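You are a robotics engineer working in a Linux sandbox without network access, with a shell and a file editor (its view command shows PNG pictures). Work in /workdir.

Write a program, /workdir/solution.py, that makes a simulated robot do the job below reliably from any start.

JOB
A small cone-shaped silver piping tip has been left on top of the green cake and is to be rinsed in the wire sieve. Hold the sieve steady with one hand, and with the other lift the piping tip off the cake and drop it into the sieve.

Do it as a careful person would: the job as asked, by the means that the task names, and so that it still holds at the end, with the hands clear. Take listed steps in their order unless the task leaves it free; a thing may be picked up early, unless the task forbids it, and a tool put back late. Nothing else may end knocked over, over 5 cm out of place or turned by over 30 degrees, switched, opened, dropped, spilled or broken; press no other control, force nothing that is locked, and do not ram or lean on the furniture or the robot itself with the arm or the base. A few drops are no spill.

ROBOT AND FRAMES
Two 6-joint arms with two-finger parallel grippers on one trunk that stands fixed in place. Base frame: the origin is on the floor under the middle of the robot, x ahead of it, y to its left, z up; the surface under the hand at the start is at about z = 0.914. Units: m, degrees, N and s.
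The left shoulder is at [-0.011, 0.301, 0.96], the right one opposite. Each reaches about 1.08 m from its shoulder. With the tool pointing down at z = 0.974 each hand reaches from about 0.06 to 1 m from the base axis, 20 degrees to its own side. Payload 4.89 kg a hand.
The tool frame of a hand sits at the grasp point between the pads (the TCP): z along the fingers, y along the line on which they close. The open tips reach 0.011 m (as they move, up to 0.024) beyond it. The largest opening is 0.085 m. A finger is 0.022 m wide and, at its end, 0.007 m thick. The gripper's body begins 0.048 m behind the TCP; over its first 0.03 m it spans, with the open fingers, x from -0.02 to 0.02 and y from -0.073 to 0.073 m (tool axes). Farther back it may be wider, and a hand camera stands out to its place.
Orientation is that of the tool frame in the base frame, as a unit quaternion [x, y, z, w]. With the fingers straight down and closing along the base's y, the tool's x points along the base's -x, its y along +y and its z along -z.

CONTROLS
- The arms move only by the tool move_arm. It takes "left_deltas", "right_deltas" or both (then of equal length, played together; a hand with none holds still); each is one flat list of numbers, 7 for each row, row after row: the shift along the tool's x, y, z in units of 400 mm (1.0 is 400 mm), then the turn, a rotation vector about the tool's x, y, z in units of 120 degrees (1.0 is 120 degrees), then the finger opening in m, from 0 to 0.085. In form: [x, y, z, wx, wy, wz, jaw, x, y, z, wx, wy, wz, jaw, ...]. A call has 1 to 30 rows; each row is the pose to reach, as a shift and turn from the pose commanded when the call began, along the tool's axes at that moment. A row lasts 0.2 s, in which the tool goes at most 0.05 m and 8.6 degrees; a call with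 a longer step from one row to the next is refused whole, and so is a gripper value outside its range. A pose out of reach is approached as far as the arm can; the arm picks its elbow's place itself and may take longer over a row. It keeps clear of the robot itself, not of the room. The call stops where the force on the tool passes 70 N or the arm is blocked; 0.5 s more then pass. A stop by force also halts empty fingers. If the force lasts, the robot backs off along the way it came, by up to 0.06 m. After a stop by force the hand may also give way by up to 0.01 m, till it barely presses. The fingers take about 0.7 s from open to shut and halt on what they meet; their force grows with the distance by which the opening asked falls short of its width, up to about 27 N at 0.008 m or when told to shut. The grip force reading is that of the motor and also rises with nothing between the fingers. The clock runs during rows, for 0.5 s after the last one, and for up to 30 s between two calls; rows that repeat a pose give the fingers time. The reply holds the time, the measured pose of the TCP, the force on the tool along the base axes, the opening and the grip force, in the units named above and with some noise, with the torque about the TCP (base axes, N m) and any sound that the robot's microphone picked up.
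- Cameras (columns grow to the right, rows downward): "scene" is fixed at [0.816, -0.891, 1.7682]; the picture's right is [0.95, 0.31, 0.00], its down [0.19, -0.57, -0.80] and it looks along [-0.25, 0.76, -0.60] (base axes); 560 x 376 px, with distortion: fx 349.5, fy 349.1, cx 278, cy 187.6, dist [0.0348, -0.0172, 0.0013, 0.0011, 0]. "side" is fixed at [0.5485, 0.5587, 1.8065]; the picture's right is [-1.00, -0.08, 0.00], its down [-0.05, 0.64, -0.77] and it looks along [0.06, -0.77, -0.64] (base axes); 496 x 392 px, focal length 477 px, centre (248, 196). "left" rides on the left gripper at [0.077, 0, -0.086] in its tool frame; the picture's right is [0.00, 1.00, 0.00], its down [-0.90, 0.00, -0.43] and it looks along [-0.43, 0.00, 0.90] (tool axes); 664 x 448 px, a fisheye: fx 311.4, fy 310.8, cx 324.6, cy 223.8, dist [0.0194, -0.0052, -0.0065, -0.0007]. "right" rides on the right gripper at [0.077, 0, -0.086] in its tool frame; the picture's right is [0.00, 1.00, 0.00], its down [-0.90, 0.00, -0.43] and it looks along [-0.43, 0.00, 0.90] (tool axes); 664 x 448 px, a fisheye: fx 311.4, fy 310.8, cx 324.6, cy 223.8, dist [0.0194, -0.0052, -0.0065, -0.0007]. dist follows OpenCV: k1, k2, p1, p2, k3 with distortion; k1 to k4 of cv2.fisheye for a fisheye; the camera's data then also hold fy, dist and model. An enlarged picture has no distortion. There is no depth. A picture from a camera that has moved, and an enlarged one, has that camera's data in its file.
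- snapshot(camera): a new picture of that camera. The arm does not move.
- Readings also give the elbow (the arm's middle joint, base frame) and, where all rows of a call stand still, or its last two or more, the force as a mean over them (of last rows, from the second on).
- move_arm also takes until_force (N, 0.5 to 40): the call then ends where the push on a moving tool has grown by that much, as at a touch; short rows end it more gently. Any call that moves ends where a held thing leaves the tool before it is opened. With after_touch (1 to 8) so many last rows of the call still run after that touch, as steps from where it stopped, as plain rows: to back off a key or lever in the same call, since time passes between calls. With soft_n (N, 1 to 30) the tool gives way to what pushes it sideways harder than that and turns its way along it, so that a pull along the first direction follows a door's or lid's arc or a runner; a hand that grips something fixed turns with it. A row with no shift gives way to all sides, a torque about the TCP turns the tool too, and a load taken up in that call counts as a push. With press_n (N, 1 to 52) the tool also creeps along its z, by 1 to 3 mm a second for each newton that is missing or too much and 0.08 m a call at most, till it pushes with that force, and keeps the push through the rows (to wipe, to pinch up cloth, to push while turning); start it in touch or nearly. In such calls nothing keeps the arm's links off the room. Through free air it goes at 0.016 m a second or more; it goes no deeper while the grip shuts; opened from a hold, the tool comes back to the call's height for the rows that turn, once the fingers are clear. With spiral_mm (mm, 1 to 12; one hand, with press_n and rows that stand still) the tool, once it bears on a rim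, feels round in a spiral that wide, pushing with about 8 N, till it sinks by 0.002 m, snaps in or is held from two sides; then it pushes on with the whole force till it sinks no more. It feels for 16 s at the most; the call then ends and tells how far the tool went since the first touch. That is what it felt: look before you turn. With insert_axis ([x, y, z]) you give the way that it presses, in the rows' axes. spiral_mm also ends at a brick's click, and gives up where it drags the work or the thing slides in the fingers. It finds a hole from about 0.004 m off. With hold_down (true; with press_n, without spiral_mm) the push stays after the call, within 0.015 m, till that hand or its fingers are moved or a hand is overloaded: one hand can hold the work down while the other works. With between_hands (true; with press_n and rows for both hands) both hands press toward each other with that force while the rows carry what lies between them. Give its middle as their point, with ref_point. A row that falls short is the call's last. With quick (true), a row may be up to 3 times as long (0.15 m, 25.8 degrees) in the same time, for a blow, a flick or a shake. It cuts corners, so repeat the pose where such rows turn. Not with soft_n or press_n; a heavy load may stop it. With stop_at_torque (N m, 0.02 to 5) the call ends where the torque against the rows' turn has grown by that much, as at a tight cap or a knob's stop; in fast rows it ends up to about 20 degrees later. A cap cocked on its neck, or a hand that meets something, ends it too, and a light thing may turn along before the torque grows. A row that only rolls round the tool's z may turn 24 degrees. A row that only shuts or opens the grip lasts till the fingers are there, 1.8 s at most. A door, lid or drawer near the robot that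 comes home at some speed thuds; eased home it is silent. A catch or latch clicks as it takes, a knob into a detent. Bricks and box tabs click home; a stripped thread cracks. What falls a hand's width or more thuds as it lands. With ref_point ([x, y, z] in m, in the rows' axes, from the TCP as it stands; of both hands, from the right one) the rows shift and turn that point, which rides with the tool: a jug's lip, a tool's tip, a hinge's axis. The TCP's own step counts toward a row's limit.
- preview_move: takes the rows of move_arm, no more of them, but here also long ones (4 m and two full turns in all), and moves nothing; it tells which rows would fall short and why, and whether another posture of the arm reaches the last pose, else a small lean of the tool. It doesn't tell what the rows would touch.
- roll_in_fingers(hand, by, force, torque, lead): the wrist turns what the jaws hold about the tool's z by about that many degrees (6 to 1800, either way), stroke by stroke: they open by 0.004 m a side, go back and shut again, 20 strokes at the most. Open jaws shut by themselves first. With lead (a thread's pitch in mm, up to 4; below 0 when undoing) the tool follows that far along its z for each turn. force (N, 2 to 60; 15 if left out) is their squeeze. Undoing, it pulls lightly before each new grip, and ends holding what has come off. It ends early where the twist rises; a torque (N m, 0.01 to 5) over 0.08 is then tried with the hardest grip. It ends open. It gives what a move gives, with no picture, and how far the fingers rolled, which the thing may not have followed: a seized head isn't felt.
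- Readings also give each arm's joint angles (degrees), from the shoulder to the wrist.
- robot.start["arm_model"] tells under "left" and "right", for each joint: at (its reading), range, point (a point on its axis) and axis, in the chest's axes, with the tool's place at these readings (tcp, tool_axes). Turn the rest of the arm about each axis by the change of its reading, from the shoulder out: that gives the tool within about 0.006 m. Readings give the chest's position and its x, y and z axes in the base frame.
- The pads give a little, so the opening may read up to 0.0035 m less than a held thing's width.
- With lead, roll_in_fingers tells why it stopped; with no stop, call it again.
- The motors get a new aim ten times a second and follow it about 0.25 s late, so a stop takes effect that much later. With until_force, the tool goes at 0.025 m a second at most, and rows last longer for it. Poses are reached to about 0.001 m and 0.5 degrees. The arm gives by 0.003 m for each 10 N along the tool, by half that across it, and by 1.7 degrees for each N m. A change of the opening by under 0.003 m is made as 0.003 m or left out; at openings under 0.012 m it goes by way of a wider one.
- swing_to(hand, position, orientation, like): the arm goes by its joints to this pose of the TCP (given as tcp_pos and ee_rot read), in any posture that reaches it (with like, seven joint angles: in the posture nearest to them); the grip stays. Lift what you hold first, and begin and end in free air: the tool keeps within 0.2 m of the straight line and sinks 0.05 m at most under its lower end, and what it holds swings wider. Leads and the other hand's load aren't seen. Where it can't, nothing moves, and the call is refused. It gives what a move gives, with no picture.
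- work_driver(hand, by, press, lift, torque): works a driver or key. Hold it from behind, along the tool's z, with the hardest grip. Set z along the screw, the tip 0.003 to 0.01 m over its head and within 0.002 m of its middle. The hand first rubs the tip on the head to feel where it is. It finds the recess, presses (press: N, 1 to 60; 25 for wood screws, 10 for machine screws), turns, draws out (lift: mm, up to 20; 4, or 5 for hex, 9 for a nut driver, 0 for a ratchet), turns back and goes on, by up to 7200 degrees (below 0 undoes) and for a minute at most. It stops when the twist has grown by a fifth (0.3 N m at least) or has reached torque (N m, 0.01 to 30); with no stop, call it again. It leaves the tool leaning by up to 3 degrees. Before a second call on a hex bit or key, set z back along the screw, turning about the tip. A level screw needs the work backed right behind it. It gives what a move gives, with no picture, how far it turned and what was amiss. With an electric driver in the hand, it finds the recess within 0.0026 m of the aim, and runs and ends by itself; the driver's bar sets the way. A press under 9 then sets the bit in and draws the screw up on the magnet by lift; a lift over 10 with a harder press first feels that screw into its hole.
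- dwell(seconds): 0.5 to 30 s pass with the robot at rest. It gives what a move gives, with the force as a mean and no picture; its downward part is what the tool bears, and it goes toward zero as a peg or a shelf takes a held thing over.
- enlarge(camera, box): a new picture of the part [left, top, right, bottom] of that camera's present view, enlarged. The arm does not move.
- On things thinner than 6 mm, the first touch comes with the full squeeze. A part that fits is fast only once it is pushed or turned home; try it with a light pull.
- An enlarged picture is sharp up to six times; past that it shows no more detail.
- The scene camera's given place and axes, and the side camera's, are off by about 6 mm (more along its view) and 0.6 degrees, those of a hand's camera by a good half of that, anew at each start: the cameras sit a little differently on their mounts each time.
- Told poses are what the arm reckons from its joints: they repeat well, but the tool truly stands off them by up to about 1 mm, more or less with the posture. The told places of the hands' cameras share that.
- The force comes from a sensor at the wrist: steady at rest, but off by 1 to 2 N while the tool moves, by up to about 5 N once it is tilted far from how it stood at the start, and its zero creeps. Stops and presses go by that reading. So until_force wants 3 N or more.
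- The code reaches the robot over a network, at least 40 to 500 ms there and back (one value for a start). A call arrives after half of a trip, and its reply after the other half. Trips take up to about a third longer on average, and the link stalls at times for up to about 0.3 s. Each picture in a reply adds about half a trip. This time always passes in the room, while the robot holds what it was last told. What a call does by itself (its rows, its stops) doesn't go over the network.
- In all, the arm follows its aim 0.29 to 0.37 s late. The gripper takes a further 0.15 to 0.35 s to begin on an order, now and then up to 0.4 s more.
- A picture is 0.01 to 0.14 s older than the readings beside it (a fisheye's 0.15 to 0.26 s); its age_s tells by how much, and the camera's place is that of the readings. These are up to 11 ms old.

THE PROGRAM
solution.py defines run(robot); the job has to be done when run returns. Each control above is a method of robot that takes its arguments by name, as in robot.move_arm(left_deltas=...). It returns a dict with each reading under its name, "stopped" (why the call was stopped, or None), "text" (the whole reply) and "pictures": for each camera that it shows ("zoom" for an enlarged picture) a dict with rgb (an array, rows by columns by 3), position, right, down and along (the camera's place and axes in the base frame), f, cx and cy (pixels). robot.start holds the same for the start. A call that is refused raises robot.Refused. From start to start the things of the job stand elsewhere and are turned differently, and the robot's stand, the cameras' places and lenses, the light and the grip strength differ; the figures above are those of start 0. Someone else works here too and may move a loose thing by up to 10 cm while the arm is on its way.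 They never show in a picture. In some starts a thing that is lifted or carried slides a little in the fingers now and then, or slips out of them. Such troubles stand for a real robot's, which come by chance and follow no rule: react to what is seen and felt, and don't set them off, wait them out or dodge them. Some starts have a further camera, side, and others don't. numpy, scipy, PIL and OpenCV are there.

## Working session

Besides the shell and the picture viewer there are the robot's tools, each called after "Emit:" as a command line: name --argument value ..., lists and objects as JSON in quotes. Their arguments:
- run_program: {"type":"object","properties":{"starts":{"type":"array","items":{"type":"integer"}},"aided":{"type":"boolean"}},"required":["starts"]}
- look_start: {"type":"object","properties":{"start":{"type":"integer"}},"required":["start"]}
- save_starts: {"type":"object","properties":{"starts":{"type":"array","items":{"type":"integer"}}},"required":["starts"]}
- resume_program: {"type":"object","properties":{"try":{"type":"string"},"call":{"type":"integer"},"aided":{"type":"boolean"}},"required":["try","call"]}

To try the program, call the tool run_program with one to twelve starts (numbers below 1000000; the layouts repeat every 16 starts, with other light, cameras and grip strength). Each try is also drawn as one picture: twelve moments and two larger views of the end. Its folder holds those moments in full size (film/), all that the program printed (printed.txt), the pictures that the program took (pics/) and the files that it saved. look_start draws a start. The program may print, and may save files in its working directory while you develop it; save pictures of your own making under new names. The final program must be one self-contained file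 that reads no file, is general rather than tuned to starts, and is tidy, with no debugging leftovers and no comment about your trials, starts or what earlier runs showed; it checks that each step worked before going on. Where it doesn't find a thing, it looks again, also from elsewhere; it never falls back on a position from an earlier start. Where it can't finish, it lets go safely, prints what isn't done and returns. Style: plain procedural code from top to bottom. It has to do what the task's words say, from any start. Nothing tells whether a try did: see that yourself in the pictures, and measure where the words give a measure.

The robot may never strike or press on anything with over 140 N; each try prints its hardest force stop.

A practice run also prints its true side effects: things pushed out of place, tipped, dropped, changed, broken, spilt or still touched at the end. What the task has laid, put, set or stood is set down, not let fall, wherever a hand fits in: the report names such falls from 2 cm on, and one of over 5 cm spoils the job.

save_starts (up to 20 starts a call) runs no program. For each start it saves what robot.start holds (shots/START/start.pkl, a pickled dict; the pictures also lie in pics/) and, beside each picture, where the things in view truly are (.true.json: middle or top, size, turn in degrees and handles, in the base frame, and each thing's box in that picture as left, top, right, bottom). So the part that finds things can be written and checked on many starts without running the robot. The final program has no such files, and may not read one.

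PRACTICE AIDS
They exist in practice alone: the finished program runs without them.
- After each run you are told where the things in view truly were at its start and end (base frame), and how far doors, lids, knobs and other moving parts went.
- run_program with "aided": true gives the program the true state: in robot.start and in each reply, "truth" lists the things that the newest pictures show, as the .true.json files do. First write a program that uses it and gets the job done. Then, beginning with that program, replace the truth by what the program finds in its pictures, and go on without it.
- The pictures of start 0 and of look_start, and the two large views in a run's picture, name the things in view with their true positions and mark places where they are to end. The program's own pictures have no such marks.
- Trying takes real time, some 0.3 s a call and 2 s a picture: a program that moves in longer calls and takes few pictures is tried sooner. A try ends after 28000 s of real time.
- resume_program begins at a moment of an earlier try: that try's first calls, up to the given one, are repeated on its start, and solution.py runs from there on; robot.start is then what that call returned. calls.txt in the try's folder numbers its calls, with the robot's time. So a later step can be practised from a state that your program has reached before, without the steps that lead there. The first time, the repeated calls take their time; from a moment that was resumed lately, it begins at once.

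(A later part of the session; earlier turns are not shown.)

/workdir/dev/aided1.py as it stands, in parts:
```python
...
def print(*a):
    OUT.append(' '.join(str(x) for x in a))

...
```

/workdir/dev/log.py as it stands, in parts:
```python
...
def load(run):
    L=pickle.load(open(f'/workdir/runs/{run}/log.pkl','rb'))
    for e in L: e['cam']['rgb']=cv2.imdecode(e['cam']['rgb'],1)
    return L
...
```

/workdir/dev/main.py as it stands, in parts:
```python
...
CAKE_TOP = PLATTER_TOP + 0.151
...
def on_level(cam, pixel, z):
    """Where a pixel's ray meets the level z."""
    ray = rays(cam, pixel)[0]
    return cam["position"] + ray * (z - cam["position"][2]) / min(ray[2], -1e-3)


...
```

View /workdir/pics/m.png

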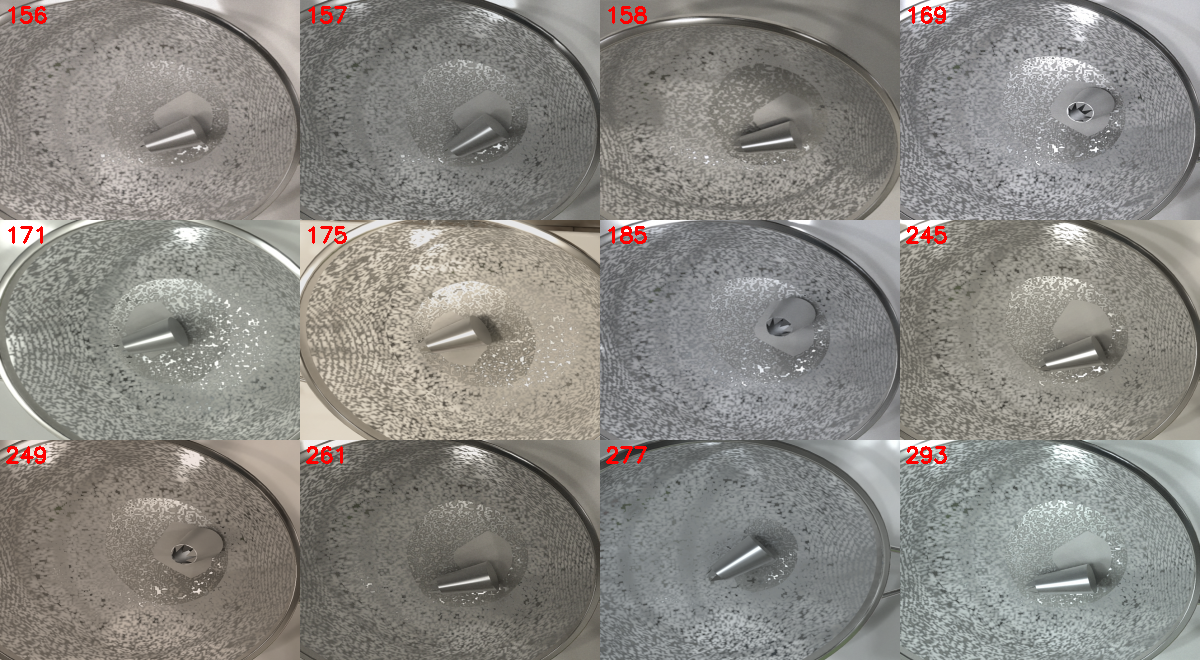

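```bash
cd /workdir; grep -n dwell runs/041_start249/calls.txt; sed -n 38,49p runs/041_start249/calls.txt; cat > dev/t33.py <<'E'
import sys,glob,json,cv2,numpy as np
from main import *
import main as M
M.note=lambda *a:None
for d in sorted(glob.glob('/workdir/runs/04[01]_start*'),key=lambda d:int(d.split('start')[-1])):
    o=[]
    for f in sorted(glob.glob(d+'/pics/*zoom.json')):
        j=json.load(open(f))
        if j['along'][2]>-0.75 and j['along'][0]>0.6:
            j['position']=np.array(j['position']); h,w=cv2.imread(f[:-4]+'png').shape[:2]
            o.append(np.round(on_level(j,[w/2,h/2],CAKE_TOP+0.02)[:2],2).tolist())
    print(d.split('start')[-1],o)
E
cd dev; python3 t33.py; cd ..; cat > solution.py <<'E'
def run(robot):
    print(robot.start["stopped"], robot.start["left_tcp_pos"], robot.start["left_grip_width"], robot.start["left_ft_force"])
E
```

```text
48:48 124.9 s dwell
38 97.6 s snapshot
39 98.4 s enlarge
40 104.0 s move_arm
41 106.4 s move_arm
42 108.7 s move_arm
43 111.2 s move_arm
44 115.6 s move_arm
45 117.5 s move_arm
46 119.9 s move_arm
47 122.3 s move_arm
48 124.9 s dwell
49 128.7 s move_arm
144 [[0.81, 0.09], [0.79, 0.09], [0.79, 0.09]]
145 [[0.86, 0.1], [0.83, 0.11], [0.83, 0.11]]
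146 [[0.82, 0.17], [0.8, 0.17], [0.83, 0.12], [0.83, 0.12], [0.82, 0.12]]
147 [[0.84, 0.09], [0.82, 0.1], [0.88, 0.11], [0.88, 0.11]]
148 [[0.75, 0.16], [0.73, 0.16], [0.79, 0.14], [0.81, 0.13], [0.81, 0.13]]
150 [[0.83, 0.18], [0.81, 0.18], [0.81, 0.18], [0.87, 0.13], [0.85, 0.13], [0.84, 0.13]]
151 [[0.82, 0.15], [0.81, 0.15], [0.88, 0.14], [0.89, 0.14]]
152 [[0.82, 0.17], [0.81, 0.17], [0.77, 0.1], [0.78, 0.1], [0.78, 0.1]]
153 [[0.89, 0.21], [0.87, 0.21], [0.84, 0.14], [0.85, 0.14], [0.85, 0.14]]
154 [[0.81, 0.21], [0.8, 0.21], [0.79, 0.21]]
155 [[0.91, 0.15], [0.89, 0.15], [0.89, 0.15], [0.89, 0.15]]
156 [[0.83, 0.14], [0.82, 0.14], [0.8, 0.1], [0.81, 0.09], [0.8, 0.09]]
157 [[0.81, 0.15], [0.79, 0.15], [0.79, 0.15]]
158 [[0.85, 0.17], [0.82, 0.17], [0.83, 0.17], [0.83, 0.17], [0.82, 0.17]]
159 [[0.87, 0.17], [0.85, 0.17], [0.85, 0.17]]
169 [[0.88, 0.2], [0.86, 0.21], [0.86, 0.21]]
171 [[0.91, 0.14], [0.89, 0.14], [0.89, 0.15]]
175 [[0.87, 0.17], [0.84, 0.17], [0.84, 0.17]]
185 [[0.89, 0.2], [0.87, 0.2], [0.88, 0.2]]
245 [[0.8, 0.08], [0.79, 0.08], [0.79, 0.08]]
249 [[0.88, 0.2], [0.86, 0.2], [0.88, 0.15], [0.88, 0.14], [0.88, 0.14]]
261 [[0.81, 0.08], [0.8, 0.08], [0.79, 0.08], [0.79, 0.08]]
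277 [[0.82, 0.08], [0.8, 0.09], [0.8, 0.08]]
293 [[0.81, 0.08], [0.79, 0.08], [0.78, 0.08]]
```

Emit:
resume_program --try "runs/041_start249" --call 45

```text
start 249: the program ran to its end; ended at 118 s after 0 calls; force stops 0; side effects: sieve is still touched; picture: runs/042_start249/film.png
truly, at the start (base frame, m): sieve middle [0.536, -0.137, 0.96], turned 93.0 degrees; large star piping tip middle [0.887, 0.206, 1.218], turned 47.0 degrees
truly, at the end (base frame, m): sieve middle [0.536, -0.137, 0.96], turned 93.0 degrees; large star piping tip middle [0.529, -0.172, 0.939], turned -24.0 degrees; blue icing smoother middle [0.735, -0.409, 0.915], turned -87.0 degrees; white pearl dish middle [0.765, -0.19, 0.924], turned -90.0 degrees; small gold pearl middle [0.776, -0.19, 0.922], turned -90.0 degrees; small gold pearl middle [0.779, -0.21, 0.922], turned -90.0 degrees; small gold pearl middle [0.788, -0.201, 0.922], turned -90.0 degrees; pink icing comb middle [0.73, 0.05, 0.915], turned -90.0 degrees; large gold pearl middle [0.852, -0.301, 0.925], turned -90.0 degrees; large gold pearl middle [0.862, -0.277, 0.925], turned -90.0 degrees; large gold pearl middle [0.863, -0.293, 0.925], turned -90.0 degrees; grey pearl dish middle [0.865, -0.295, 0.924], turned -90.0 degrees; large gold pearl middle [0.871, -0.305, 0.925], turned -90.0 degrees; large gold pearl middle [0.875, -0.273, 0.925], turned -90.0 degrees; large gold pearl middle [0.877, -0.287, 0.925], turned -90.0 degrees; large gold pearl middle [0.885, -0.299, 0.925], turned -90.0 degrees
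truly, parts that move: turntable platter turns from 0 (shut) to 360 (open) degrees: 0 at the start, 0 to 0 on the way, 0 at the end
stopped in row 6 (left hand): the held thing left the tool; the commanded pose is now the measured one [0.5395, -0.1894, 0.985] 0.0 [0.2, 1.0, 0.3]
```

```bash
cd /workdir; cp dev/final_v3.py solution.py; cmp solution.py runs/041_start249/solution.py && cmp solution.py runs/040_start144/solution.py && echo "solution.py is the tested file"; python3 -m py_compile solution.py; grep -n "open(\|truth\|note(" solution.py
```

```text
solution.py is the tested file
```

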